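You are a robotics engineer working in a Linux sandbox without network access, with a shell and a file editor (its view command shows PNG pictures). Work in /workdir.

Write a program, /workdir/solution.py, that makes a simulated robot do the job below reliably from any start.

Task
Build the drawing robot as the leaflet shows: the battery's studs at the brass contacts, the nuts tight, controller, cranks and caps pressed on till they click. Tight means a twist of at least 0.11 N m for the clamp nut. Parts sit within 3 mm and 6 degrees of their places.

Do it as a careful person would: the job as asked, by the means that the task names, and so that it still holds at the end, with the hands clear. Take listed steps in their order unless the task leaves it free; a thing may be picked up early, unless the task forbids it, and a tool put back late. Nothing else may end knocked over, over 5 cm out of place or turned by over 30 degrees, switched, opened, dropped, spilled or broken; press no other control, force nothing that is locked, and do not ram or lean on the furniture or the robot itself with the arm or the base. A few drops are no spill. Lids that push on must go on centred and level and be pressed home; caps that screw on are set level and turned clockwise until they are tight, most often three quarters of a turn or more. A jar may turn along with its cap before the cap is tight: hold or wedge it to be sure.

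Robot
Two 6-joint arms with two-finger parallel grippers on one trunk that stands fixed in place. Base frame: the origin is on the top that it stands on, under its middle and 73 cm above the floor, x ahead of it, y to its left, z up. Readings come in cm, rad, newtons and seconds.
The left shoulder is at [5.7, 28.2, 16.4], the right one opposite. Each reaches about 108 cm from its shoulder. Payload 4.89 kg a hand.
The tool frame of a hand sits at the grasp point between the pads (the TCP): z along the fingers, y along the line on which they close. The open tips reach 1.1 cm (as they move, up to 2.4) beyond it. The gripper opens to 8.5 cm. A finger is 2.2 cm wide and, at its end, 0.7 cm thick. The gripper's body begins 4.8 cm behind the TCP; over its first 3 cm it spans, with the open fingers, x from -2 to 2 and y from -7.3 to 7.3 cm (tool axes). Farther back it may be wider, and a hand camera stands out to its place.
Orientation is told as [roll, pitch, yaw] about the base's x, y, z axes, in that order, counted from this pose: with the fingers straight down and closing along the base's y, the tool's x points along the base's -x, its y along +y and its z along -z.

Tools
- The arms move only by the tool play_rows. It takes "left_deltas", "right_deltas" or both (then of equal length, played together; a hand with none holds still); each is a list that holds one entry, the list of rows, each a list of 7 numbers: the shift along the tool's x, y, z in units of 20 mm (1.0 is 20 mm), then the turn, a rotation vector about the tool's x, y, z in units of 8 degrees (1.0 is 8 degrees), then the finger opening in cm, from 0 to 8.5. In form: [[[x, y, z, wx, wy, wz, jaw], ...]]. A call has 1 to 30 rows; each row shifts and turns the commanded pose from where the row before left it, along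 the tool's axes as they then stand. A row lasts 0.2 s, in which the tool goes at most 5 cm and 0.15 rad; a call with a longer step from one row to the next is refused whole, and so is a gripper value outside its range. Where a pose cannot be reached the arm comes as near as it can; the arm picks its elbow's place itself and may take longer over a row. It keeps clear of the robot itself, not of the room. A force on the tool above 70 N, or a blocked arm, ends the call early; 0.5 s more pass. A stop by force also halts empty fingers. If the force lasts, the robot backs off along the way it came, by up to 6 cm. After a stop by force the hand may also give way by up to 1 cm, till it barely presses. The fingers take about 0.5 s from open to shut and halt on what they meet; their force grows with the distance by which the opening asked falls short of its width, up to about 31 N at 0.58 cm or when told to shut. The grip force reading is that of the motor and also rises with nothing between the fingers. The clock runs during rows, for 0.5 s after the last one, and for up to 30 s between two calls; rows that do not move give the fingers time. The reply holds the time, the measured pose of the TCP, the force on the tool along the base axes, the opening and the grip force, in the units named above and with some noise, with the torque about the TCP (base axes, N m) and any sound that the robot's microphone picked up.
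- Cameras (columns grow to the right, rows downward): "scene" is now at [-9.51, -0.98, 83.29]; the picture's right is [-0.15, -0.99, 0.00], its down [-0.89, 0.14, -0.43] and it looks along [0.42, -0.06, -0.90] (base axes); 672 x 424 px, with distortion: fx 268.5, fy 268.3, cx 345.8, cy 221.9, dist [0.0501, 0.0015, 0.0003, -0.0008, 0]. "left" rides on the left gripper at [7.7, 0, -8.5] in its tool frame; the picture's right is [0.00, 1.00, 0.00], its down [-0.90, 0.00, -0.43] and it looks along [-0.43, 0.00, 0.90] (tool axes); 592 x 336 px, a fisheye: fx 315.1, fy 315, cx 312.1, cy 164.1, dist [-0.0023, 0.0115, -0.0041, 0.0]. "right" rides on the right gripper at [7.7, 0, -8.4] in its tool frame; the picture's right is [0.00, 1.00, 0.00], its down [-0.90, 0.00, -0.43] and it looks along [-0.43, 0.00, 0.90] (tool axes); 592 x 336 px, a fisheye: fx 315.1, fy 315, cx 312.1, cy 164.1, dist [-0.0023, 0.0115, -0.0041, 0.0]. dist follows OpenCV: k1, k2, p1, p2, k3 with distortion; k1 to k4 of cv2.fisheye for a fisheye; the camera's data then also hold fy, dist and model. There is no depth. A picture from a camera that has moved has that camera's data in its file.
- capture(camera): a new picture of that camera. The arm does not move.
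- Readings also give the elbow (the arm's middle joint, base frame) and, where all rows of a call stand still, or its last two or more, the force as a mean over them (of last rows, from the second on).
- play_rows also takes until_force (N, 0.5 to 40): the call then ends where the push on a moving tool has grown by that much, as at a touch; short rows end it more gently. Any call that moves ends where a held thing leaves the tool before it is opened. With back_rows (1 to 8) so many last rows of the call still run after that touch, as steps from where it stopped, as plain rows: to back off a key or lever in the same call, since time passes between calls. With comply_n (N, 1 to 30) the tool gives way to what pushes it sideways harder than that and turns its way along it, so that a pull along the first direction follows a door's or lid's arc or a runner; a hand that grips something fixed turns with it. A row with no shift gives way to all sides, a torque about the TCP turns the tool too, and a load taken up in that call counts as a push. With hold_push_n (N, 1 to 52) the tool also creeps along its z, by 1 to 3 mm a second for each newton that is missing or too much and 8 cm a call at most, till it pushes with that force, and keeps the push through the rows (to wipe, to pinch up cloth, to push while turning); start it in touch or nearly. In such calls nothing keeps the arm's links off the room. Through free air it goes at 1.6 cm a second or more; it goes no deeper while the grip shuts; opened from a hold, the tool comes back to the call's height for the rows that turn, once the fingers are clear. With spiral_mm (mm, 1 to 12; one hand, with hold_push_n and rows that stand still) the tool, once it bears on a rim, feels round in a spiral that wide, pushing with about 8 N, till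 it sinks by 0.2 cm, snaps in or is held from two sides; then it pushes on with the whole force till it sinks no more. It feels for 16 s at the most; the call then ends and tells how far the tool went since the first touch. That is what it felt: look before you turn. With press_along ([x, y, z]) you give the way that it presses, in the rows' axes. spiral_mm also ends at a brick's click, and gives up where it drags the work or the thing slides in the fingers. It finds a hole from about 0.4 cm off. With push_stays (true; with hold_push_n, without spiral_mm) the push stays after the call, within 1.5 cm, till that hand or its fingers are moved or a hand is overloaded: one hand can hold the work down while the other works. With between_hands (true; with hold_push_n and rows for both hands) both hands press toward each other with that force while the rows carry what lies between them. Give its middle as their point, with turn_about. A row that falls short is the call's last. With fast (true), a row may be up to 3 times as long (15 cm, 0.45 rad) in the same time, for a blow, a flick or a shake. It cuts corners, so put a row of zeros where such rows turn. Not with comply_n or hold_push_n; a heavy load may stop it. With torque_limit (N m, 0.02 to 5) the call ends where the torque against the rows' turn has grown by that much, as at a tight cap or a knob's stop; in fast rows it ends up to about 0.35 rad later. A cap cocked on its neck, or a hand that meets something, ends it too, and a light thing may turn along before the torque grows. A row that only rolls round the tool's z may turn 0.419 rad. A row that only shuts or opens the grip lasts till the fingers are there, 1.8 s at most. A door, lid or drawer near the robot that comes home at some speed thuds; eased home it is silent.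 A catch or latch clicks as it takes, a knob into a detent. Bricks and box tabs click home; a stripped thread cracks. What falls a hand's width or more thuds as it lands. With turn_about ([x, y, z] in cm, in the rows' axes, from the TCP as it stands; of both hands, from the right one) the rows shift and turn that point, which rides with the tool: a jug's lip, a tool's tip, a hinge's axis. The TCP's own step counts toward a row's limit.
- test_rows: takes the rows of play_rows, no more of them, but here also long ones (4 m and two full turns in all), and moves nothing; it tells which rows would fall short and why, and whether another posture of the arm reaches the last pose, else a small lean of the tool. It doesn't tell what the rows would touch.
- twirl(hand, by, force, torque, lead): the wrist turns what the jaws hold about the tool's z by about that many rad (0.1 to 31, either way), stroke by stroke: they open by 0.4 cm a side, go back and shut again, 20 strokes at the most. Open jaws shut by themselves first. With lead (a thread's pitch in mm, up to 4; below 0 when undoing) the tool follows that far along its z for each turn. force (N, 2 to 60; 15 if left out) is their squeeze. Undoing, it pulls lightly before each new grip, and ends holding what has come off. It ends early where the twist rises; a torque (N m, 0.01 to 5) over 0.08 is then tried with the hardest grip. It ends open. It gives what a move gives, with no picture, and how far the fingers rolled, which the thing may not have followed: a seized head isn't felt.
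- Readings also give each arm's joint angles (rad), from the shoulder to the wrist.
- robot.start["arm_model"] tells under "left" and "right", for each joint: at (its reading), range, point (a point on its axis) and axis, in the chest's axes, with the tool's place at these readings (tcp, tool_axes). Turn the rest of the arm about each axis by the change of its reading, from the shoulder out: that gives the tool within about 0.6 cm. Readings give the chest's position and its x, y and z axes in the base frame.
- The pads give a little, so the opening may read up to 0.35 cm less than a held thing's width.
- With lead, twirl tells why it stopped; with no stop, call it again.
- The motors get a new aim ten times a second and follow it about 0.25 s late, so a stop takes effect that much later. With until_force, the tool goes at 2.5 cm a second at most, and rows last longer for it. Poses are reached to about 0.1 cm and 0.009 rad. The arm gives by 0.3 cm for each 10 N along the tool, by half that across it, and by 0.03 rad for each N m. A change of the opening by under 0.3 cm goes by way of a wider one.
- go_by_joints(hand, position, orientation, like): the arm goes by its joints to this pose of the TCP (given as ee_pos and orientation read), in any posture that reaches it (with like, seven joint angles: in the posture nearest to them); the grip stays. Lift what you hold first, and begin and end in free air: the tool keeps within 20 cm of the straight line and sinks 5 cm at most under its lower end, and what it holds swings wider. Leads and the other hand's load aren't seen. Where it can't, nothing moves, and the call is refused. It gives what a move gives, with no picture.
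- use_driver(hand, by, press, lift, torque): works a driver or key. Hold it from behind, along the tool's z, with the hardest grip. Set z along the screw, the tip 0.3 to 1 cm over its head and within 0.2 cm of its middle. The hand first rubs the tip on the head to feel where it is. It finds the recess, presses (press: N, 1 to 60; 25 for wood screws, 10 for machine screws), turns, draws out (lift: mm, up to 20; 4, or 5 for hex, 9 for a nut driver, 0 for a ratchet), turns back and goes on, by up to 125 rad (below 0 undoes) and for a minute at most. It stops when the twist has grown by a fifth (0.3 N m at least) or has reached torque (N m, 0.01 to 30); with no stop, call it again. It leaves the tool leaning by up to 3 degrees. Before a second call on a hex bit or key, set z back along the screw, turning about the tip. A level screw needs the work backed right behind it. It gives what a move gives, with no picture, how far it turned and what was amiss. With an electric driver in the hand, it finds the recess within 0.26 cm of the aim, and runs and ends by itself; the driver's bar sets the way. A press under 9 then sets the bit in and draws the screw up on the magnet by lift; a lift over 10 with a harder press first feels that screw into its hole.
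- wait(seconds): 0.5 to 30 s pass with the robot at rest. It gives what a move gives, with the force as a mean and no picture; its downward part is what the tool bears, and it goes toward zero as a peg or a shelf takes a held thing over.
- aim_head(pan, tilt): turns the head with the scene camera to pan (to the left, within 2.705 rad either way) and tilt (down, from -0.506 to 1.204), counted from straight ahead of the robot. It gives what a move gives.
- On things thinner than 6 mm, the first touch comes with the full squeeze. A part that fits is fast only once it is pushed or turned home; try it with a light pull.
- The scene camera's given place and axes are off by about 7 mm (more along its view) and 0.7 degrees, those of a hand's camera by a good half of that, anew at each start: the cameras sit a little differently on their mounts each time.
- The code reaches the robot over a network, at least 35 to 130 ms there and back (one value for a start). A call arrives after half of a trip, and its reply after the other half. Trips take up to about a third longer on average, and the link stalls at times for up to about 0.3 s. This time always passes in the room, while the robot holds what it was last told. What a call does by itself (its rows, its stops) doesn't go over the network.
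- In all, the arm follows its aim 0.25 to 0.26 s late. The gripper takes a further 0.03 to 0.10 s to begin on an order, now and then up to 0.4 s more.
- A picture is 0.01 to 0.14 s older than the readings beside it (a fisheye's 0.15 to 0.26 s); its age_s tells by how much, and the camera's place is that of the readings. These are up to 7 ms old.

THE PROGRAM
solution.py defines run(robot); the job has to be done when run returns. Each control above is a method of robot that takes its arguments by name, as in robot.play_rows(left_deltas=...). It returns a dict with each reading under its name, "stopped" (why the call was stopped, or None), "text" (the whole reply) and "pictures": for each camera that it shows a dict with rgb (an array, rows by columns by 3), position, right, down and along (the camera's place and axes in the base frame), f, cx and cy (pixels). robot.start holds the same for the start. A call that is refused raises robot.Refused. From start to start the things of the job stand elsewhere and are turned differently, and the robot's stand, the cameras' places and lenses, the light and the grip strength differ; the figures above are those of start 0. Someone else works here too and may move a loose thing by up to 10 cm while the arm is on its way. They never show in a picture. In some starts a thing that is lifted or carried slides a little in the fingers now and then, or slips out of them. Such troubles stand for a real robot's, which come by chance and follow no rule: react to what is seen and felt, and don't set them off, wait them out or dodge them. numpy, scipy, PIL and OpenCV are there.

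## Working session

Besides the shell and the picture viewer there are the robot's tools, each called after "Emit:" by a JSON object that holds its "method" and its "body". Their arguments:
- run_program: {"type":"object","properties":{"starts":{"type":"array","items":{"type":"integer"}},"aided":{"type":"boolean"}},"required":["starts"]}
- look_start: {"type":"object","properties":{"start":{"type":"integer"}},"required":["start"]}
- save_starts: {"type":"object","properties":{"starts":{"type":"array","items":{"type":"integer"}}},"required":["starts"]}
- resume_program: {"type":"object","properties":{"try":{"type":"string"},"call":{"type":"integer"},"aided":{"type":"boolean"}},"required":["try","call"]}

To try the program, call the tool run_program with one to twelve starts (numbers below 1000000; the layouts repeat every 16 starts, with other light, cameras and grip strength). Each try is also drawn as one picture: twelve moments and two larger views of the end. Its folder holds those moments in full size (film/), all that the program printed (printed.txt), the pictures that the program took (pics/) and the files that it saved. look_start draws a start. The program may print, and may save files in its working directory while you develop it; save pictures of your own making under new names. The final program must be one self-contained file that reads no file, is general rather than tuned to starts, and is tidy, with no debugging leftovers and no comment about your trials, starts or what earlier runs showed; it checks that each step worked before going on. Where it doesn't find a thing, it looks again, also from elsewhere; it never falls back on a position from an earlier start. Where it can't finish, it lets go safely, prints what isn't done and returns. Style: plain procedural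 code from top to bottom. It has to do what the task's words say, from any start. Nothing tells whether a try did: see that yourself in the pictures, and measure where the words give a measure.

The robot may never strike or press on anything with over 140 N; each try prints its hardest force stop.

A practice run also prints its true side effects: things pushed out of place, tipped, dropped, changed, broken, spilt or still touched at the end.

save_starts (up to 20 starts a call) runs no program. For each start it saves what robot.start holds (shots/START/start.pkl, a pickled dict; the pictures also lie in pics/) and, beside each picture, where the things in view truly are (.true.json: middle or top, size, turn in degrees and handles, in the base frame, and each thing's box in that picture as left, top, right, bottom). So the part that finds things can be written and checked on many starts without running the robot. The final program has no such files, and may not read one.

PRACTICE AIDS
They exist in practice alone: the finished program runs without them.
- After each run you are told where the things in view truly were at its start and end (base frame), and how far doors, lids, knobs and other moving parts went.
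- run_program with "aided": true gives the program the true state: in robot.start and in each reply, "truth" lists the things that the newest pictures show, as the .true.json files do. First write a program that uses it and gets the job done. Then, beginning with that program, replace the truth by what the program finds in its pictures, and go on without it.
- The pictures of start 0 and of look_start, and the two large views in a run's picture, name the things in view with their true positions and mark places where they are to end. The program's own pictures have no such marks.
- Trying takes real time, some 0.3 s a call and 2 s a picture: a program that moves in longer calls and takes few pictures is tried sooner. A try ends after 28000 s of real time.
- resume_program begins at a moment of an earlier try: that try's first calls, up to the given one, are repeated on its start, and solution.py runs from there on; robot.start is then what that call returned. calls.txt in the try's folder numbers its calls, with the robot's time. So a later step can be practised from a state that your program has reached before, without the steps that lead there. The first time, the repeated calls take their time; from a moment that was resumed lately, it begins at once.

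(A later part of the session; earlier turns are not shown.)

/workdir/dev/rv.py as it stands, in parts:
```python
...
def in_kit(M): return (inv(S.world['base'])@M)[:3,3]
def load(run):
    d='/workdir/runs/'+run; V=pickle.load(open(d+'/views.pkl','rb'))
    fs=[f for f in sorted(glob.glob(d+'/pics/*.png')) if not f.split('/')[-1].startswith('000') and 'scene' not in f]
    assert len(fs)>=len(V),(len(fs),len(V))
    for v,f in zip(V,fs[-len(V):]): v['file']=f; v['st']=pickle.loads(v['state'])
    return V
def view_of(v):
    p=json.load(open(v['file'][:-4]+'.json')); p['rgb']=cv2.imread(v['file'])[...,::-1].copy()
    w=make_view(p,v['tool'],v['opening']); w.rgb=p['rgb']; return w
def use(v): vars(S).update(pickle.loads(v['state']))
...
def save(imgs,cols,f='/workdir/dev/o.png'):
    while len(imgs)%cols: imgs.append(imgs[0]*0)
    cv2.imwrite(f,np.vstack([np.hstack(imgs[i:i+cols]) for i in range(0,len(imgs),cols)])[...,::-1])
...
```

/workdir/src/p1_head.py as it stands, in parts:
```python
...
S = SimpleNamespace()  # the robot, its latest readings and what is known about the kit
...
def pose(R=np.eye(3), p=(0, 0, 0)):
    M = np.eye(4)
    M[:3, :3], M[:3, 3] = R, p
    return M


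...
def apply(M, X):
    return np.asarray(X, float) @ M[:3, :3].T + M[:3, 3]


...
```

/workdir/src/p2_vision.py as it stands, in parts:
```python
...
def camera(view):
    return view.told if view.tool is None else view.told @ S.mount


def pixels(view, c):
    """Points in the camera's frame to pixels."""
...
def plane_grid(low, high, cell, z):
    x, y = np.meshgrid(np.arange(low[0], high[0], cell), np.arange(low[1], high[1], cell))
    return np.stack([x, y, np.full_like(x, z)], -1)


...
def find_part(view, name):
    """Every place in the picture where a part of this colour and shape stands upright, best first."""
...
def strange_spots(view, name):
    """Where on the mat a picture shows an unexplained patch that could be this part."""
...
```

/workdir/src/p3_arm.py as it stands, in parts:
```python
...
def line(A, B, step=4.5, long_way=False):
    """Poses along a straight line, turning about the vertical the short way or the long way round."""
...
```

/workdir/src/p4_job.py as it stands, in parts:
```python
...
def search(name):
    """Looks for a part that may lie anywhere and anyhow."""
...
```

Emit:
{"method": "run_program", "body": {"starts": [305,306,307,309,312,314,316,317,318,319,321,331]}}

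```text
start 305: the program ran to its end; ended at 913 s after 557 calls; force stops 0; side effects: none; picture: runs/023_start305/film.png
truly, at the start (base frame, cm): blue servo middle [42.4, -20.5, 3.3], turned 135.0 degrees; blue link middle [58.0, -30.4, 1.4], turned 45.0 degrees; orange servo middle [19.1, 2.8, 3.3], turned 135.0 degrees; orange link middle [9.2, 18.4, 1.4], turned 45.0 degrees; servo bar middle [66.8, -12.4, 1.4], turned 135.0 degrees; elbow spacer middle [19.1, 18.4, 1.4], turned 135.0 degrees; drawing tile middle [31.8, 17.0, 1.5], turned 135.0 degrees; pen carriage middle [24.7, 22.6, 3.9], turned 135.0 degrees; plotter pen middle [19.8, 27.6, 5.6], turned 135.0 degrees; block battery middle [62.2, -18.4, 1.8], turned -135.0 degrees; plotter controller middle [55.5, -8.1, 1.7], turned 135.0 degrees; clamp nut middle [48.4, -28.6, 1.6], turned 135.0 degrees; clamp nut middle [11.0, 8.8, 1.6], turned 135.0 degrees; blue crank middle [49.8, -15.8, 2.3], turned 135.0 degrees; orange crank middle [23.8, 10.2, 2.8], turned 135.0 degrees; blue elbow cap middle [54.1, -25.1, 1.6], turned 135.0 degrees
truly, at the end (base frame, cm): blue servo middle [35.0, -8.9, 4.2], turned 135.0 degrees; blue link middle [41.0, -4.1, 7.3], turned 89.0 degrees; orange servo middle [30.7, -4.6, 4.2], turned 134.0 degrees; orange link middle [35.5, 1.4, 8.3], turned 1.0 degrees; servo bar middle [32.0, -7.7, 5.9], turned 135.0 degrees; elbow spacer middle [29.6, 1.3, 7.2], turned 75.0 degrees; drawing tile middle [41.1, 1.4, 2.4], turned 135.0 degrees; pen carriage middle [41.1, 1.5, 6.0], turned 92.0 degrees; plotter pen middle [41.2, 1.5, 7.7], turned 165.0 degrees; block battery middle [36.1, 5.8, 2.7], turned 135.0 degrees; plotter controller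 middle [45.4, -3.5, 2.6], turned 135.0 degrees; clamp nut middle [36.3, -11.9, 7.1], turned 88.0 degrees; clamp nut middle [27.7, -3.3, 7.1], turned 87.0 degrees; blue crank middle [38.1, -9.1, 7.2], turned 135.0 degrees; orange crank middle [30.5, -1.5, 7.7], turned 135.0 degrees; blue elbow cap middle [40.9, -10.0, 8.5], turned 165.0 degrees

start 306: the program ran to its end; ended at 934 s after 536 calls; force stops 0; side effects: none; picture: runs/023_start306/film.png
truly, at the start (base frame, cm): blue servo middle [14.8, -7.1, 3.3], turned 45.0 degrees; blue link middle [4.9, -22.6, 1.4], turned -45.0 degrees; orange servo middle [38.2, 16.3, 3.3], turned 45.0 degrees; orange link middle [53.7, 26.2, 1.4], turned -45.0 degrees; servo bar middle [23.0, -31.5, 1.4], turned 45.0 degrees; elbow spacer middle [53.7, 16.3, 1.4], turned 45.0 degrees; drawing tile middle [52.3, 3.5, 1.5], turned 45.0 degrees; pen carriage middle [58.0, 10.6, 3.9], turned 45.0 degrees; plotter pen middle [62.9, 15.6, 5.6], turned 45.0 degrees; block battery middle [17.0, -26.9, 1.8], turned 135.0 degrees; plotter controller middle [27.2, -20.2, 1.7], turned 45.0 degrees; clamp nut middle [6.7, -13.1, 1.6], turned 45.0 degrees; clamp nut middle [44.2, 24.4, 1.6], turned 45.0 degrees; blue crank middle [19.6, -14.4, 2.3], turned 45.0 degrees; orange crank middle [45.5, 11.5, 2.8], turned 45.0 degrees; blue elbow cap middle [10.3, -18.7, 1.6], turned 45.0 degrees
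truly, at the end (base frame, cm): blue servo middle [26.5, 0.4, 4.2], turned 45.0 degrees; blue link middle [31.2, -5.7, 7.3], turned -1.0 degrees; orange servo middle [30.8, 4.6, 4.2], turned 44.0 degrees; orange link middle [36.7, -0.3, 8.3], turned -89.0 degrees; servo bar middle [27.8, 3.3, 5.9], turned 45.0 degrees; elbow spacer middle [36.6, 5.7, 7.3], turned 76.0 degrees; drawing tile middle [36.8, -5.7, 2.4], turned 45.0 degrees; pen carriage middle [36.8, -5.9, 6.0], turned 0.0 degrees; plotter pen middle [36.8, -5.9, 7.7], turned 58.0 degrees; block battery middle [41.2, -0.7, 2.7], turned 45.0 degrees; plotter controller middle [31.9, -10.0, 2.6], turned 45.0 degrees; clamp nut middle [23.5, -0.9, 7.1], turned 33.0 degrees; clamp nut middle [32.1, 7.7, 7.1], turned 34.0 degrees; blue crank middle [26.2, -2.7, 7.2], turned 45.0 degrees; orange crank middle [33.9, 4.8, 7.7], turned 44.0 degrees; blue elbow cap middle [25.2, -5.5, 8.5], turned 60.0 degrees

start 307: the program ran to its end; ended at 939 s after 503 calls; force stops 0; side effects: none; picture: runs/023_start307/film.png
truly, at the start (base frame, cm): blue servo middle [21.9, 0.0, 3.3], turned 45.0 degrees; blue link middle [12.0, -15.5, 1.4], turned -45.0 degrees; orange servo middle [45.3, 23.3, 3.3], turned 45.0 degrees; orange link middle [60.8, 33.3, 1.4], turned -45.0 degrees; servo bar middle [30.1, -24.4, 1.4], turned 45.0 degrees; elbow spacer middle [60.8, 23.3, 1.4], turned 45.0 degrees; drawing tile middle [59.4, 10.6, 1.5], turned 45.0 degrees; pen carriage middle [65.1, 17.7, 3.9], turned 45.0 degrees; plotter pen middle [70.0, 22.6, 5.6], turned 45.0 degrees; block battery middle [24.0, -19.8, 1.8], turned 135.0 degrees; plotter controller middle [34.3, -13.1, 1.7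], turned 45.0 degrees; clamp nut middle [13.8, -6.0, 1.6], turned 45.0 degrees; clamp nut middle [51.3, 31.5, 1.6], turned 45.0 degrees; blue crank middle [26.6, -7.3, 2.3], turned 45.0 degrees; orange crank middle [52.6, 18.6, 2.8], turned 45.0 degrees; blue elbow cap middle [17.3, -11.7, 1.6], turned 45.0 degrees
truly, at the end (base frame, cm): blue servo middle [33.5, 7.5, 4.2], turned 45.0 degrees; blue link middle [38.4, 1.4, 7.3], turned -1.0 degrees; orange servo middle [37.8, 11.7, 4.2], turned 45.0 degrees; orange link middle [43.9, 6.9, 8.3], turned -89.0 degrees; servo bar middle [34.8, 10.4, 5.9], turned 45.0 degrees; elbow spacer middle [43.7, 12.9, 7.2], turned 75.0 degrees; drawing tile middle [43.9, 1.4, 2.4], turned 45.0 degrees; pen carriage middle [44.0, 1.3, 6.0], turned 1.0 degrees; plotter pen middle [43.9, 1.3, 7.7], turned 105.0 degrees; block battery middle [48.2, 6.4, 2.7], turned 45.0 degrees; plotter controller middle [38.9, -3.0, 2.6], turned 45.0 degrees; clamp nut middle [30.5, 6.1, 7.1], turned -3.0 degrees; clamp nut middle [39.1, 14.7, 7.1], turned 32.0 degrees; blue crank middle [33.3, 4.4, 7.2], turned 45.0 degrees; orange crank middle [41.0, 12.0, 7.7], turned 45.0 degrees; blue elbow cap middle [32.4, 1.6, 8.5], turned 15.0 degrees

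start 309: the program ran to its end; ended at 907 s after 539 calls; force stops 0; side effects: none; picture: runs/023_start309/film.png
truly, at the start (base frame, cm): blue servo middle [14.8, -7.1, 3.3], turned 45.0 degrees; blue link middle [4.9, -22.6, 1.4], turned -45.0 degrees; orange servo middle [38.2, 16.3, 3.3], turned 45.0 degrees; orange link middle [53.7, 26.2, 1.4], turned -45.0 degrees; servo bar middle [23.0, -31.5, 1.4], turned 45.0 degrees; elbow spacer middle [53.7, 16.3, 1.4], turned 45.0 degrees; drawing tile middle [52.3, 3.5, 1.5], turned 45.0 degrees; pen carriage middle [58.0, 10.6, 3.9], turned 45.0 degrees; plotter pen middle [62.9, 15.6, 5.6], turned 45.0 degrees; block battery middle [17.0, -26.9, 1.8], turned 135.0 degrees; plotter controller middle [27.2, -20.2, 1.7], turned 45.0 degrees; clamp nut middle [6.7, -13.1, 1.6], turned 45.0 degrees; clamp nut middle [44.2, 24.4, 1.6], turned 45.0 degrees; blue crank middle [19.6, -14.4, 2.3], turned 45.0 degrees; orange crank middle [45.5, 11.5, 2.8], turned 45.0 degrees; blue elbow cap middle [10.3, -18.7, 1.6], turned 45.0 degrees
truly, at the end (base frame, cm): blue servo middle [26.5, 0.4, 4.2], turned 46.0 degrees; blue link middle [31.4, -5.6, 7.3], turned -1.0 degrees; orange servo middle [30.8, 4.7, 4.2], turned 45.0 degrees; orange link middle [36.8, -0.1, 8.3], turned -89.0 degrees; servo bar middle [27.8, 3.4, 5.9], turned 45.0 degrees; elbow spacer middle [36.7, 5.9, 7.2], turned 22.0 degrees; drawing tile middle [36.8, -5.7, 2.4], turned 45.0 degrees; pen carriage middle [37.0, -5.7, 6.0], turned 16.0 degrees; plotter pen middle [37.0, -5.7, 7.7], turned 85.0 degrees; block battery middle [41.2, -0.8, 2.7], turned 45.0 degrees; plotter controller middle [31.9, -10.1,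 2.6], turned 45.0 degrees; clamp nut middle [23.5, -1.0, 7.1], turned 33.0 degrees; clamp nut middle [32.1, 7.7, 7.1], turned 35.0 degrees; blue crank middle [26.3, -2.7, 7.2], turned 46.0 degrees; orange crank middle [33.9, 5.0, 7.7], turned 45.0 degrees; blue elbow cap middle [25.4, -5.5, 8.5], turned 16.0 degrees

start 312: the program ran to its end; ended at 929 s after 545 calls; force stops 1, the hardest at 70 N; side effects: none; picture: runs/023_start312/film.png
truly, at the start (base frame, cm): blue servo middle [14.8, -7.1, 3.3], turned 45.0 degrees; blue link middle [4.9, -22.6, 1.4], turned -45.0 degrees; orange servo middle [38.2, 16.3, 3.3], turned 45.0 degrees; orange link middle [53.7, 26.2, 1.4], turned -45.0 degrees; servo bar middle [23.0, -31.5, 1.4], turned 45.0 degrees; elbow spacer middle [53.7, 16.3, 1.4], turned 45.0 degrees; drawing tile middle [52.3, 3.5, 1.5], turned 45.0 degrees; pen carriage middle [58.0, 10.6, 3.9], turned 45.0 degrees; plotter pen middle [62.9, 15.6, 5.6], turned 45.0 degrees; block battery middle [17.0, -26.9, 1.8], turned 135.0 degrees; plotter controller middle [27.2, -20.2, 1.7], turned 45.0 degrees; clamp nut middle [6.7, -13.1, 1.6], turned 45.0 degrees; clamp nut middle [44.2, 24.4, 1.6], turned 45.0 degrees; blue crank middle [19.6, -14.4, 2.3], turned 45.0 degrees; orange crank middle [45.5, 11.5, 2.8], turned 45.0 degrees; blue elbow cap middle [10.3, -18.7, 1.6], turned 45.0 degrees
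truly, at the end (base frame, cm): blue servo middle [26.5, 0.4, 4.2], turned 45.0 degrees; blue link middle [31.3, -5.6, 7.3], turned -1.0 degrees; orange servo middle [30.7, 4.7, 4.2], turned 44.0 degrees; orange link middle [36.7, -0.2, 8.3], turned -90.0 degrees; servo bar middle [27.7, 3.4, 5.9], turned 45.0 degrees; elbow spacer middle [36.6, 5.8, 7.2], turned 75.0 degrees; drawing tile middle [36.8, -5.6, 2.4], turned -45.0 degrees; pen carriage middle [36.8, -5.8, 6.0], turned 91.0 degrees; plotter pen middle [36.8, -5.8, 7.7], turned 0.0 degrees; block battery middle [41.2, -0.7, 2.7], turned 45.0 degrees; plotter controller middle [31.9, -10.1, 2.6], turned 44.0 degrees; clamp nut middle [23.5, -0.9, 7.1], turned -9.0 degrees; clamp nut middle [32.1, 7.7, 7.1], turned 30.0 degrees; blue crank middle [26.3, -2.7, 7.2], turned 45.0 degrees; orange crank middle [33.9, 4.9, 7.7], turned 44.0 degrees; blue elbow cap middle [25.3, -5.5, 8.5], turned 14.0 degrees

start 314: the program ran to its end; ended at 932 s after 545 calls; force stops 0; side effects: none; picture: runs/023_start314/film.png
truly, at the start (base frame, cm): blue servo middle [14.8, -7.1, 3.3], turned 45.0 degrees; blue link middle [4.9, -22.6, 1.4], turned -45.0 degrees; orange servo middle [38.2, 16.3, 3.3], turned 45.0 degrees; orange link middle [53.7, 26.2, 1.4], turned -45.0 degrees; servo bar middle [23.0, -31.5, 1.4], turned 45.0 degrees; elbow spacer middle [53.7, 16.3, 1.4], turned 45.0 degrees; drawing tile middle [52.3, 3.5, 1.5], turned 45.0 degrees; pen carriage middle [58.0, 10.6, 3.9], turned 45.0 degrees; plotter pen middle [62.9, 15.6, 5.6], turned 45.0 degrees; block battery middle [17.0, -26.9, 1.8], turned 135.0 degrees; plotter controller middle [27.2, -20.2, 1.7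], turned 45.0 degrees; clamp nut middle [6.7, -13.1, 1.6], turned 45.0 degrees; clamp nut middle [44.2, 24.4, 1.6], turned 45.0 degrees; blue crank middle [19.6, -14.4, 2.3], turned 45.0 degrees; orange crank middle [45.5, 11.5, 2.8], turned 45.0 degrees; blue elbow cap middle [10.3, -18.7, 1.6], turned 45.0 degrees
truly, at the end (base frame, cm): blue servo middle [26.5, 0.4, 4.2], turned 45.0 degrees; blue link middle [31.2, -5.6, 7.3], turned -1.0 degrees; orange servo middle [30.7, 4.7, 4.2], turned 45.0 degrees; orange link middle [36.7, -0.1, 8.3], turned -90.0 degrees; servo bar middle [27.7, 3.4, 5.9], turned 45.0 degrees; elbow spacer middle [36.6, 5.8, 7.2], turned 59.0 degrees; drawing tile middle [36.8, -5.7, 2.4], turned 45.0 degrees; pen carriage middle [36.8, -5.7, 6.0], turned 30.0 degrees; plotter pen middle [36.8, -5.7, 7.7], turned 16.0 degrees; block battery middle [41.1, -0.7, 2.7], turned 45.0 degrees; plotter controller middle [31.8, -10.1, 2.6], turned 45.0 degrees; clamp nut middle [23.4, -1.0, 7.1], turned 33.0 degrees; clamp nut middle [32.0, 7.7, 7.1], turned 27.0 degrees; blue crank middle [26.2, -2.7, 7.2], turned 45.0 degrees; orange crank middle [33.9, 4.9, 7.7], turned 45.0 degrees; blue elbow cap middle [25.3, -5.5, 8.5], turned 14.0 degrees

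start 316: the program ran to its end; ended at 976 s after 575 calls; force stops 0; side effects: none; picture: runs/023_start316/film.png
truly, at the start (base frame, cm): blue servo middle [14.8, -7.1, 3.3], turned 45.0 degrees; blue link middle [4.9, -22.6, 1.4], turned -45.0 degrees; orange servo middle [38.2, 16.3, 3.3], turned 45.0 degrees; orange link middle [53.7, 26.2, 1.4], turned -45.0 degrees; servo bar middle [23.0, -31.5, 1.4], turned 45.0 degrees; elbow spacer middle [53.7, 16.3, 1.4], turned 45.0 degrees; drawing tile middle [52.3, 3.5, 1.5], turned 45.0 degrees; pen carriage middle [58.0, 10.6, 3.9], turned 45.0 degrees; plotter pen middle [62.9, 15.6, 5.6], turned 45.0 degrees; block battery middle [17.0, -26.9, 1.8], turned 135.0 degrees; plotter controller middle [27.2, -20.2, 1.7], turned 45.0 degrees; clamp nut middle [6.7, -13.1, 1.6], turned 45.0 degrees; clamp nut middle [44.2, 24.4, 1.6], turned 45.0 degrees; blue crank middle [19.6, -14.4, 2.3], turned 45.0 degrees; orange crank middle [45.5, 11.5, 2.8], turned 45.0 degrees; blue elbow cap middle [10.3, -18.7, 1.6], turned 45.0 degrees
truly, at the end (base frame, cm): blue servo middle [26.5, 0.4, 4.2], turned 46.0 degrees; blue link middle [31.3, -5.6, 7.3], turned -1.0 degrees; orange servo middle [30.8, 4.7, 4.2], turned 44.0 degrees; orange link middle [36.8, -0.2, 8.3], turned -90.0 degrees; servo bar middle [27.8, 3.5, 5.9], turned 45.0 degrees; elbow spacer middle [36.7, 5.8, 7.2], turned 118.0 degrees; drawing tile middle [36.8, -5.7, 2.4], turned 45.0 degrees; pen carriage middle [36.8, -5.8, 6.0], turned 0.0 degrees; plotter pen middle [36.8, -5.8, 7.7], turned 14.0 degrees; block battery middle [41.2, -0.8, 2.7], turned 45.0 degrees; plotter controller middle [31.8, -10.1,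 2.6], turned 45.0 degrees; clamp nut middle [23.5, -0.9, 7.1], turned 31.0 degrees; clamp nut middle [32.1, 7.7, 7.1], turned 12.0 degrees; blue crank middle [26.3, -2.7, 7.2], turned 46.0 degrees; orange crank middle [33.9, 4.9, 7.7], turned 44.0 degrees; blue elbow cap middle [25.3, -5.5, 8.5], turned 29.0 degrees

start 317: the program ran to its end; ended at 922 s after 529 calls; force stops 0; side effects: none; picture: runs/023_start317/film.png
truly, at the start (base frame, cm): blue servo middle [21.9, 0.0, 3.3], turned 45.0 degrees; blue link middle [12.0, -15.5, 1.4], turned -45.0 degrees; orange servo middle [45.3, 23.3, 3.3], turned 45.0 degrees; orange link middle [60.8, 33.3, 1.4], turned -45.0 degrees; servo bar middle [30.1, -24.4, 1.4], turned 45.0 degrees; elbow spacer middle [60.8, 23.3, 1.4], turned 45.0 degrees; drawing tile middle [59.4, 10.6, 1.5], turned 45.0 degrees; pen carriage middle [65.1, 17.7, 3.9], turned 45.0 degrees; plotter pen middle [70.0, 22.6, 5.6], turned 45.0 degrees; block battery middle [24.0, -19.8, 1.8], turned 135.0 degrees; plotter controller middle [34.3, -13.1, 1.7], turned 45.0 degrees; clamp nut middle [13.8, -6.0, 1.6], turned 45.0 degrees; clamp nut middle [51.3, 31.5, 1.6], turned 45.0 degrees; blue crank middle [26.6, -7.3, 2.3], turned 45.0 degrees; orange crank middle [52.6, 18.6, 2.8], turned 45.0 degrees; blue elbow cap middle [17.3, -11.7, 1.6], turned 45.0 degrees
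truly, at the end (base frame, cm): blue servo middle [33.5, 7.5, 4.2], turned 45.0 degrees; blue link middle [38.3, 1.5, 7.3], turned -1.0 degrees; orange servo middle [37.8, 11.7, 4.2], turned 44.0 degrees; orange link middle [43.8, 7.0, 8.3], turned -90.0 degrees; servo bar middle [34.8, 10.4, 5.9], turned 45.0 degrees; elbow spacer middle [43.7, 12.9, 7.2], turned 74.0 degrees; drawing tile middle [43.9, 1.4, 2.4], turned 45.0 degrees; pen carriage middle [43.9, 1.4, 6.0], turned 0.0 degrees; plotter pen middle [43.9, 1.4, 7.7], turned 104.0 degrees; block battery middle [48.3, 6.4, 2.7], turned 45.0 degrees; plotter controller middle [38.9, -3.0, 2.6], turned 45.0 degrees; clamp nut middle [30.5, 6.1, 7.1], turned 34.0 degrees; clamp nut middle [39.1, 14.7, 7.1], turned 30.0 degrees; blue crank middle [33.3, 4.3, 7.2], turned 45.0 degrees; orange crank middle [41.0, 12.0, 7.7], turned 45.0 degrees; blue elbow cap middle [32.3, 1.5, 8.5], turned 120.0 degrees

start 318: the program ran to its end; ended at 902 s after 517 calls; force stops 0; side effects: none; picture: runs/023_start318/film.png
truly, at the start (base frame, cm): blue servo middle [14.8, -7.1, 3.3], turned 45.0 degrees; blue link middle [4.9, -22.6, 1.4], turned -45.0 degrees; orange servo middle [38.2, 16.3, 3.3], turned 45.0 degrees; orange link middle [53.7, 26.2, 1.4], turned -45.0 degrees; servo bar middle [23.0, -31.5, 1.4], turned 45.0 degrees; elbow spacer middle [53.7, 16.3, 1.4], turned 45.0 degrees; drawing tile middle [52.3, 3.5, 1.5], turned 45.0 degrees; pen carriage middle [58.0, 10.6, 3.9], turned 45.0 degrees; plotter pen middle [62.9, 15.6, 5.6], turned 45.0 degrees; block battery middle [17.0, -26.9, 1.8], turned 135.0 degrees; plotter controller middle [27.2, -20.2, 1.7], turned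 45.0 degrees; clamp nut middle [6.7, -13.1, 1.6], turned 45.0 degrees; clamp nut middle [44.2, 24.4, 1.6], turned 45.0 degrees; blue crank middle [19.6, -14.4, 2.3], turned 45.0 degrees; orange crank middle [45.5, 11.5, 2.8], turned 45.0 degrees; blue elbow cap middle [10.3, -18.7, 1.6], turned 45.0 degrees
truly, at the end (base frame, cm): blue servo middle [26.4, 0.3, 4.2], turned 45.0 degrees; blue link middle [31.3, -5.7, 7.3], turned -1.0 degrees; orange servo middle [30.7, 4.7, 4.2], turned 45.0 degrees; orange link middle [36.8, -0.1, 8.3], turned -89.0 degrees; servo bar middle [27.6, 3.3, 5.9], turned 45.0 degrees; elbow spacer middle [36.6, 5.8, 7.2], turned 75.0 degrees; drawing tile middle [36.8, -5.7, 2.4], turned 45.0 degrees; pen carriage middle [36.9, -5.7, 6.0], turned 0.0 degrees; plotter pen middle [36.8, -5.6, 7.7], turned 14.0 degrees; block battery middle [41.1, -0.7, 2.7], turned 45.0 degrees; plotter controller middle [31.8, -10.1, 2.6], turned 45.0 degrees; clamp nut middle [23.4, -1.0, 7.1], turned 33.0 degrees; clamp nut middle [32.0, 7.7, 7.1], turned 33.0 degrees; blue crank middle [26.2, -2.8, 7.2], turned 45.0 degrees; orange crank middle [33.8, 4.9, 7.7], turned 44.0 degrees; blue elbow cap middle [25.3, -5.6, 8.5], turned 165.0 degrees

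start 319: the program ran to its end; ended at 277 s after 218 calls; force stops 0; side effects: none; picture: runs/023_start319/film.png
truly, at the start (base frame, cm): blue servo middle [14.8, -7.1, 3.3], turned 45.0 degrees; blue link middle [4.9, -22.6, 1.4], turned -45.0 degrees; orange servo middle [38.2, 16.3, 3.3], turned 45.0 degrees; orange link middle [53.7, 26.2, 1.4], turned -45.0 degrees; servo bar middle [23.0, -31.5, 1.4], turned 45.0 degrees; elbow spacer middle [53.7, 16.3, 1.4], turned 45.0 degrees; drawing tile middle [52.3, 3.5, 1.5], turned 45.0 degrees; pen carriage middle [58.0, 10.6, 3.9], turned 45.0 degrees; plotter pen middle [62.9, 15.6, 5.6], turned 45.0 degrees; block battery middle [17.0, -26.9, 1.8], turned 135.0 degrees; plotter controller middle [27.2, -20.2, 1.7], turned 45.0 degrees; clamp nut middle [6.7, -13.1, 1.6], turned 45.0 degrees; clamp nut middle [44.2, 24.4, 1.6], turned 45.0 degrees; blue crank middle [19.6, -14.4, 2.3], turned 45.0 degrees; orange crank middle [45.5, 11.5, 2.8], turned 45.0 degrees; blue elbow cap middle [10.3, -18.7, 1.6], turned 45.0 degrees
truly, at the end (base frame, cm): blue servo middle [26.5, 0.4, 4.2], turned 44.0 degrees; blue link middle [4.9, -22.6, 1.4], turned -45.0 degrees; orange servo middle [30.8, 4.6, 4.2], turned 45.0 degrees; orange link middle [53.7, 26.2, 1.4], turned -45.0 degrees; servo bar middle [28.7, -27.9, 1.4], turned 44.0 degrees; elbow spacer middle [53.7, 16.3, 1.4], turned 45.0 degrees; drawing tile middle [36.8, -5.7, 2.4], turned 45.0 degrees; pen carriage middle [58.0, 10.6, 3.9], turned 45.0 degrees; plotter pen middle [62.9, 15.6, 5.6], turned 45.0 degrees; block battery middle [41.2, -0.8, 2.7], turned 45.0 degrees; plotter controller middle [31.9, -10.1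, 2.6], turned 45.0 degrees; clamp nut middle [6.7, -13.1, 1.6], turned 45.0 degrees; clamp nut middle [44.2, 24.4, 1.6], turned 45.0 degrees; blue crank middle [19.6, -14.4, 2.3], turned 45.0 degrees; orange crank middle [45.5, 11.5, 2.8], turned 45.0 degrees; blue elbow cap middle [10.3, -18.7, 1.6], turned 45.0 degrees
Stopped: the bar was not found. Not done: fitting the bar, fitting the first nut, fitting the second nut, fitting the orange crank, fitting the blue crank, fitting the spacer, fitting the carriage, fitting the blue link, fitting the orange link, fitting the pen, fitting the orange cap, fitting the blue cap, centring the pen.

start 321: the program ran to its end; ended at 924 s after 516 calls; force stops 0; side effects: none; picture: runs/023_start321/film.png
truly, at the start (base frame, cm): blue servo middle [42.4, -20.5, 3.3], turned 135.0 degrees; blue link middle [58.0, -30.4, 1.4], turned 45.0 degrees; orange servo middle [19.1, 2.8, 3.3], turned 135.0 degrees; orange link middle [9.2, 18.4, 1.4], turned 45.0 degrees; servo bar middle [66.8, -12.4, 1.4], turned 135.0 degrees; elbow spacer middle [19.1, 18.4, 1.4], turned 135.0 degrees; drawing tile middle [31.8, 17.0, 1.5], turned 135.0 degrees; pen carriage middle [24.7, 22.6, 3.9], turned 135.0 degrees; plotter pen middle [19.8, 27.6, 5.6], turned 135.0 degrees; block battery middle [62.2, -18.4, 1.8], turned -135.0 degrees; plotter controller middle [55.5, -8.1, 1.7], turned 135.0 degrees; clamp nut middle [48.4, -28.6, 1.6], turned 135.0 degrees; clamp nut middle [11.0, 8.8, 1.6], turned 135.0 degrees; blue crank middle [49.8, -15.8, 2.3], turned 135.0 degrees; orange crank middle [23.8, 10.2, 2.8], turned 135.0 degrees; blue elbow cap middle [54.1, -25.1, 1.6], turned 135.0 degrees
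truly, at the end (base frame, cm): blue servo middle [35.0, -8.9, 4.2], turned 136.0 degrees; blue link middle [41.0, -4.1, 7.3], turned 89.0 degrees; orange servo middle [30.7, -4.6, 4.2], turned 135.0 degrees; orange link middle [35.5, 1.4, 8.3], turned 1.0 degrees; servo bar middle [31.9, -7.6, 5.9], turned 135.0 degrees; elbow spacer middle [29.5, 1.3, 7.3], turned 90.0 degrees; drawing tile middle [41.0, 1.5, 2.4], turned -45.0 degrees; pen carriage middle [41.1, 1.5, 6.0], turned 89.0 degrees; plotter pen middle [41.1, 1.5, 7.7], turned 165.0 degrees; block battery middle [36.1, 5.8, 2.7], turned 135.0 degrees; plotter controller middle [45.4, -3.5, 2.6], turned 135.0 degrees; clamp nut middle [36.3, -11.9, 7.1], turned 64.0 degrees; clamp nut middle [27.7, -3.3, 7.1], turned 89.0 degrees; blue crank middle [38.1, -9.1, 7.2], turned 136.0 degrees; orange crank middle [30.4, -1.5, 7.7], turned 134.0 degrees; blue elbow cap middle [41.0, -10.0, 8.4], turned 121.0 degrees

start 331: the program ran to its end; ended at 938 s after 509 calls; force stops 0; side effects: none; picture: runs/023_start331/film.png
truly, at the start (base frame, cm): blue servo middle [21.9, 0.0, 3.3], turned 45.0 degrees; blue link middle [12.0, -15.5, 1.4], turned -45.0 degrees; orange servo middle [45.3, 23.3, 3.3], turned 45.0 degrees; orange link middle [60.8, 33.3, 1.4], turned -45.0 degrees; servo bar middle [30.1, -24.4, 1.4], turned 45.0 degrees; elbow spacer middle [60.8, 23.3, 1.4], turned 45.0 degrees; drawing tile middle [59.4, 10.6, 1.5], turned 45.0 degrees; pen carriage middle [65.1, 17.7, 3.9], turned 45.0 degrees; plotter pen middle [70.0, 22.6, 5.6], turned 45.0 degrees; block battery middle [24.0, -19.8, 1.8], turned 135.0 degrees; plotter controller middle [34.3,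 -13.1, 1.7], turned 45.0 degrees; clamp nut middle [13.8, -6.0, 1.6], turned 45.0 degrees; clamp nut middle [51.3, 31.5, 1.6], turned 45.0 degrees; blue crank middle [26.6, -7.3, 2.3], turned 45.0 degrees; orange crank middle [52.6, 18.6, 2.8], turned 45.0 degrees; blue elbow cap middle [17.3, -11.7, 1.6], turned 45.0 degrees
truly, at the end (base frame, cm): blue servo middle [33.5, 7.4, 4.2], turned 46.0 degrees; blue link middle [38.4, 1.4, 7.3], turned -1.0 degrees; orange servo middle [37.8, 11.7, 4.2], turned 45.0 degrees; orange link middle [43.9, 6.9, 8.3], turned -89.0 degrees; servo bar middle [34.8, 10.5, 5.9], turned 45.0 degrees; elbow spacer middle [43.7, 12.9, 7.2], turned 75.0 degrees; drawing tile middle [43.9, 1.4, 2.4], turned 45.0 degrees; pen carriage middle [44.0, 1.3, 6.0], turned 2.0 degrees; plotter pen middle [43.9, 1.4, 7.7], turned 104.0 degrees; block battery middle [48.2, 6.4, 2.7], turned 45.0 degrees; plotter controller middle [38.9, -3.0, 2.6], turned 45.0 degrees; clamp nut middle [30.5, 6.1, 7.1], turned 33.0 degrees; clamp nut middle [39.1, 14.7, 7.1], turned 33.0 degrees; blue crank middle [33.3, 4.3, 7.2], turned 45.0 degrees; orange crank middle [41.0, 12.0, 7.7], turned 44.0 degrees; blue elbow cap middle [32.4, 1.6, 8.5], turned 15.0 degrees
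```

```bash
cd /workdir; grep -n '!!!!\|search\|rescue\|set down' runs/023_*/log.txt | cut -c10-170; echo; awk '/CHECKPOINT bar/{p=1} p' runs/023_start319/log.txt | cut -c1-170 | head -50; grep -n -i 'force\|70' runs/023_start312/log.txt | grep -i 'TEXT' | cut -c1-300 | head
```

```text
start305/log.txt:47:92 110s !!!! not gripped -0.067
start305/log.txt:48:104 125s search controller 3 0.915 [-23.8   -9.34  -0.85  -6.7 ] [(0.91, 0), (0.91, 0), (0.91, 0), (0.88, 1)] 
start306/log.txt:38:75 89s !!!! not gripped 0.046
start306/log.txt:43:91 103s search battery 3 0.775 [-29.69   0.3   -0.97  88.53] [(0.78, 0), (0.77, 0), (0.71, 3), (0.71, 0)] 
start306/log.txt:114:229 275s !!!! slid
start306/log.txt:132:253 461s !!!! LOST second nut 0.01 [19.64  9.34  6.47 -9.87]
start306/log.txt:134:265 473s search second nut 3 1.022 [26.59 10.94 -0.88 46.67] [(1.02, 0), (1.02, 0), (0.98, 2), (0.98, 1)] 
start306/log.txt:239:468 858s !!!! slid
start307/log.txt:47:74 106s !!!! not gripped 0.083
start307/log.txt:48:86 121s search controller 3 0.869 [-25.5   -6.06  -0.85  11.91] [(0.87, 0), (0.87, 0), (0.87, 0), (0.84, 1)] 
start307/log.txt:96:185 266s !!!! LOST first nut 0.0 [-19.04   9.35   6.32  -9.22]
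start307/log.txt:98:197 280s search first nut 3 1.022 [-26.28  10.49  -0.91  24.31] [(1.02, 0), (1.02, 0), (0.98, 2), (0.98, 1)] 
start307/log.txt:194:378 788s set down orange link lean 9 tilt 0 z 0.03 [ 16.46   2.94  -0.86 -90.01]
start309/log.txt:148:333 670s search spacer 3 0.764 [  27.5    -2.02   -0.87 -128.36] [(0.76, 0), (0.76, 0), (0.73, 2), (0.73, 1)] 
start312/log.txt:31:58 66s !!!! not gripped -0.219
start312/log.txt:36:70 80s search tile 3 0.999 [13.37 -8.17 -0.91 86.65] [(1.0, 0), (1.0, 0), (1.0, 0), (1.0, 0)] 
start314/log.txt:41:74 94s !!!! not gripped -0.014
start314/log.txt:44:82 98s search battery 1 0.898 [-33.53 -10.54  -0.98  83.97] [(0.9, 0), (0.9, 0), (0.86, 180), (0.86, 180)] 
start314/log.txt:45:84 103s rescue battery lean 30 roll 0 cam -0.5 w 2.5 3.3
start314/log.txt:47:92 126s set down battery lean 30 tilt 0 z 0.043 [17.3  -8.78 -0.84 54.04]
start314/log.txt:48:106 141s search battery 3 0.894 [17.31 -8.77 -0.83 53.98] [(0.89, 0), (0.89, 0), (0.86, 0), (0.86, 0)] 
start316/log.txt:40:65 82s !!!! LOST battery 0.01 [-26.41  -6.75   6.16 109.85]
start316/log.txt:48:84 101s search battery 3 0.799 [-28.26  -7.08  -0.9   96.28] [(0.8, 0), (0.76, 0), (0.73, 4), (0.72, 2)] 
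start316/log.txt:240:499 893s !!!! slid
start317/log.txt:188:378 754s set down orange link lean 9 tilt 0 z 0.05 [ 16.28   3.07  -0.84 -90.14]
start317/log.txt:236:490 880s !!!! slid
start318/log.txt:28:47 62s !!!! not gripped 0.061
start318/log.txt:29:59 78s search tile 3 1.001 [ 22.72 -14.5   -0.88  -0.47] [(1.0, 0), (1.0, 0), (1.0, 0), (0.97, 1)] 
start319/log.txt:42:81 106s !!!! LOST battery 0.0 [-18.27  -6.99   6.17 169.78]
start319/log.txt:44:93 122s search battery 3 0.865 [-22.86  -6.76  -0.89 136.78] [(0.87, 0), (0.83, 0), (0.82, 1), (0.79, 2)] 
start319/log.txt:91:187 247s !!!! not gripped 0.732
start319/log.txt:97:    search(name)
start319/log.txt:99:  File "solution.py", line 1050, in search
start321/log.txt:28:35 52s !!!! not gripped -0.049
start321/log.txt:29:47 66s search tile 3 0.972 [ 19.46  -5.42  -0.88 177.21] [(0.97, 0), (0.97, 0), (0.97, 0), (0.93, 180)] 
start321/log.txt:59:103 144s !!!! LOST controller 0.02 [-6.65 -5.12  6.36 -0.24]
start321/log.txt:60:115 159s search controller 3 0.917 [-13.66  -8.34  -0.86   0.53] [(0.92, 0), (0.92, 0), (0.92, 0), (0.91, 0)] 
start331/log.txt:187:349 758s set down orange link lean 9 tilt 0 z -0.027 [ 16.5    2.91  -0.91 -89.69]

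183 238s == CHECKPOINT bar
185 243s grasp bar True lean 12 dir 180
186 243s measured 0.873 [-28.   -13.97  -0.88   0.32] 
187 247s !!!! not gripped 0.732
Traceback (most recent call last):
  File "solution.py", line 1667, in run
    mount_part(name)
    ~~~~~~~~~~^^^^^^
  File "solution.py", line 1611, in mount_part
    search(name)
    ~~~~~~^^^^^^
  File "solution.py", line 1050, in search
    raise RuntimeError(f'the {name} was not found')
RuntimeError: the bar was not found
218 277s END ['tile', 'battery', 'controller', 'orange servo', 'blue servo']
28:57 64s    TEXT play_rows stops so far: 1, the hardest at 70 N | stopped in row 1 (right hand): the force on the tool passed its limit at 70 N (the readings are from after the stop); the commanded pose is now the measured one
30:58 65s    TEXT play_rows stops so far: 1, the hardest at 70 N
32:60 66s    TEXT play_rows stops so far: 1, the hardest at 70 N
33:63 69s    TEXT play_rows stops so far: 1, the hardest at 70 N
34:66 73s    TEXT play_rows stops so far: 1, the hardest at 70 N
35:69 76s    TEXT play_rows stops so far: 1, the hardest at 70 N
37:72 80s    TEXT play_rows stops so far: 1, the hardest at 70 N
40:74 86s    TEXT play_rows stops so far: 1, the hardest at 70 N
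41:75 90s    TEXT play_rows stops so far: 1, the hardest at 70 N
44:78 92s    TEXT play_rows stops so far: 1, the hardest at 70 N
```

```bash
cd /workdir; dev/lg 023_start312 44 75 200 | head -14;  sed -n 52,62p runs/023_start312/calls.txt | cut -c1-260; dev/lg 023_start314 68 110 170; cd dev; cat > t71.py <<'E'
from rv import *
V=load('023_start319')
imgs=[]
for v in V:
    if v['call']>=186:
        use(v); w=view_of(v)
        print(v['call'], [in_kit(pose(p=s)).round(1) for s in strange_spots(w,'bar')], [(round(s,2),in_kit(M).round(1)) for s,M in find_part(w,'bar')])
        imgs.append(w.rgb)
save([cv2.resize(i,None,fx=0.8,fy=0.8) for i in imgs[:9]],3)
E
python3 t71.py
```

```text
47 53s spot bar 1.797 [-28.01 -14.04 -0.88 0.07] 
47 53s == CHECKPOINT tile
49 56s grasp tile True lean 0 dir 179
50 56s measured 1.0 [ 17.5 -10.07 -0.88 -0.18] 
57 64s TEXT stops so far: 1, the hardest at 70 N | 1 (right hand): the force on the tool passed its limit at 70 N (the readings are from after the stop)
57 65s closed 0.0 34.6 [-0.7, 0.0, 0.6]
58 65s TEXT stops so far: 1, the hardest at 70 N
58 66s !!!! not gripped -0.219
60 66s TEXT stops so far: 1, the hardest at 70 N
63 69s TEXT stops so far: 1, the hardest at 70 N
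66 73s TEXT stops so far: 1, the hardest at 70 N
69 76s TEXT stops so far: 1, the hardest at 70 N
70 80s search tile 3 0.999 [13.37 -8.17 -0.91 86.65] [(1.0, 0), (1.0, 0), (1.0, 0), (1.0, 0)] 
72 80s TEXT stops so far: 1, the hardest at 70 N
52 60.9 s play_rows
53 61.7 s play_rows
54 62.5 s play_rows
55 63.2 s play_rows
56 64.0 s play_rows
57 65.3 s play_rows
58 66.4 s play_rows
59 66.6 s test_rows
60 69.2 s play_rows
61 69.3 s capture
62 70.0 s test_rows
69 86s grasp battery True lean 12 dir -0
70 86s measured 0.913 [-29.01 -6.5 -0.88 90. ] 
73 93s closed 0.0 24.1 [0.9, 0.1, 0.2]
74 94s !!!! not gripped -0.014
82 98s search battery 1 0.898 [-33.53 -10.54 -0.98 83.97] [(0.9, 0), (0.9, 0), (0.86, 180), (0.86, 180)] 
84 103s rescue battery lean 30 roll 0 cam -0.5 w 2.5 3.3
87 108s closed 2.6 [-0.3, -0.3, 0.9] [ 0.03 -0.07 -0.05]
92 126s set down battery lean 30 tilt 0 z 0.043 [17.3 -8.78 -0.84 54.04]
106 141s search battery 3 0.894 [17.31 -8.77 -0.83 53.98] [(0.89, 0), (0.89, 0), (0.86, 0), (0.86, 0)] 
108 146s grasp battery True lean 0 dir 144
109 146s measured 0.873 [17.28 -8.79 -0.88 53.93] 
186 [array([-31.3, -13.8,  -0.4])] [(np.float64(1.38), array([-28. , -14. ,  -0.9]))]
190 [] []
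193 [] [(np.float64(1.8), array([-21.5, -15.4,  -0.9]))]
196 [] []
199 [] []
202 [] []
205 [] []
208 [] [(np.float64(1.85), array([-21.6, -15.6,  -0.9]))]
211 [] [(np.float64(1.7), array([-21.6, -15.6,  -0.9]))]
214 [] []
217 [] []
```

View /workdir/dev/o.png

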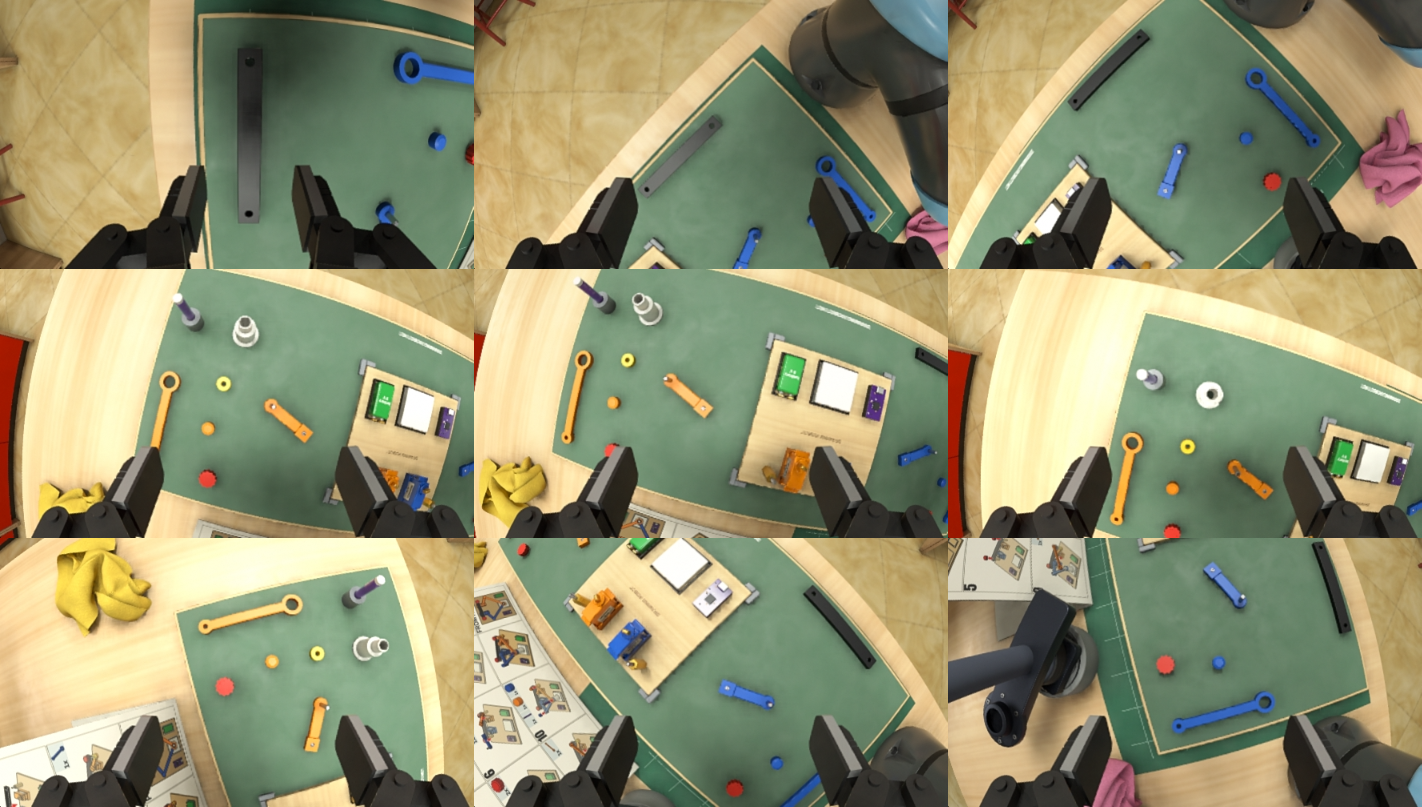

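```bash
cd /workdir/dev; cat > t72.py <<'E'
from rv import *
imgs=[]
for run in ('023_start319','023_start317','023_start305'):
    V=load(run); use(V[12]); acc=0; cnt=0
    grid=plane_grid((-48,-26),(48,24),0.1,0); W=apply(S.world['mat'],grid)
    st=[]
    for v in V[:12]:
        w=view_of(v); c=apply(inv(camera(w)),W); uv=pixels(w,c).astype(np.float32)
        ok=(uv[...,0]>0)&(uv[...,0]<591)&(uv[...,1]>0)&(uv[...,1]<190)&(c[...,2]>0)
        im=cv2.remap(w.rgb,uv[...,0],uv[...,1],cv2.INTER_LINEAR).astype(float); wt=ok/norm(c,axis=2)**6
        acc=acc+im*wt[...,None]; cnt=cnt+wt
    im=(acc/np.maximum(cnt,1e-30)[...,None]).astype(np.uint8)
    for x in (-38,38): cv2.line(im,(int((x+48)*10),0),(int((x+48)*10),499),(255,0,255),1)
    for y in (-15,15): cv2.line(im,(0,int((y+26)*10)),(959,int((y+26)*10)),(255,0,255),1)
    imgs.append(im[::-1].copy())
save(imgs,2)
E
python3 t72.py; python3 - <<'E'
import glob,re,collections
R=collections.defaultdict(list)
for f in glob.glob('/workdir/runs/02[123]_*/log.txt'):
    L=open(f).read().splitlines(); cur=None
    for a,b in zip(L,L[1:]):
        m=re.search(r' grasp (.*?) (True|False)',a)
        if m: cur=m.group(1)
        if ' closed ' in a and ' grip ' in b: R[cur].append(float(b.split()[3]))
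for k,v in R.items(): print(k,len(v),sorted(v)[:4],max(v))
E
```

```text
blue cap 28 [0.0, 0.15, 0.24, 0.4] 1.0
orange cap 30 [0.4, 0.42, 0.54, 0.96] 1.0
tile 30 [0.88, 0.9, 0.92, 0.94] 1.0
battery 30 [0.73, 0.73, 0.74, 0.79] 0.95
controller 32 [0.81, 0.84, 0.85, 0.88] 1.0
orange servo 27 [0.67, 0.67, 0.67, 0.68] 0.99
blue servo 29 [0.68, 0.68, 0.74, 0.75] 0.98
bar 26 [0.46, 0.54, 0.54, 0.61] 0.97
first nut 27 [0.47, 0.54, 0.58, 0.59] 0.94
second nut 28 [0.53, 0.54, 0.56, 0.6] 0.92
orange crank 31 [0.9, 0.92, 0.93, 0.93] 1.0
blue crank 29 [0.76, 0.78, 0.81, 0.82] 1.0
spacer 27 [0.66, 0.8, 0.84, 0.9] 1.0
carriage 29 [0.74, 0.76, 0.78, 0.8] 1.0
blue link 31 [0.74, 0.76, 0.76, 0.77] 0.98
orange link 37 [0.7, 0.78, 0.83, 0.83] 0.97
pen 27 [0.41, 0.45, 0.48, 0.48] 0.82
```

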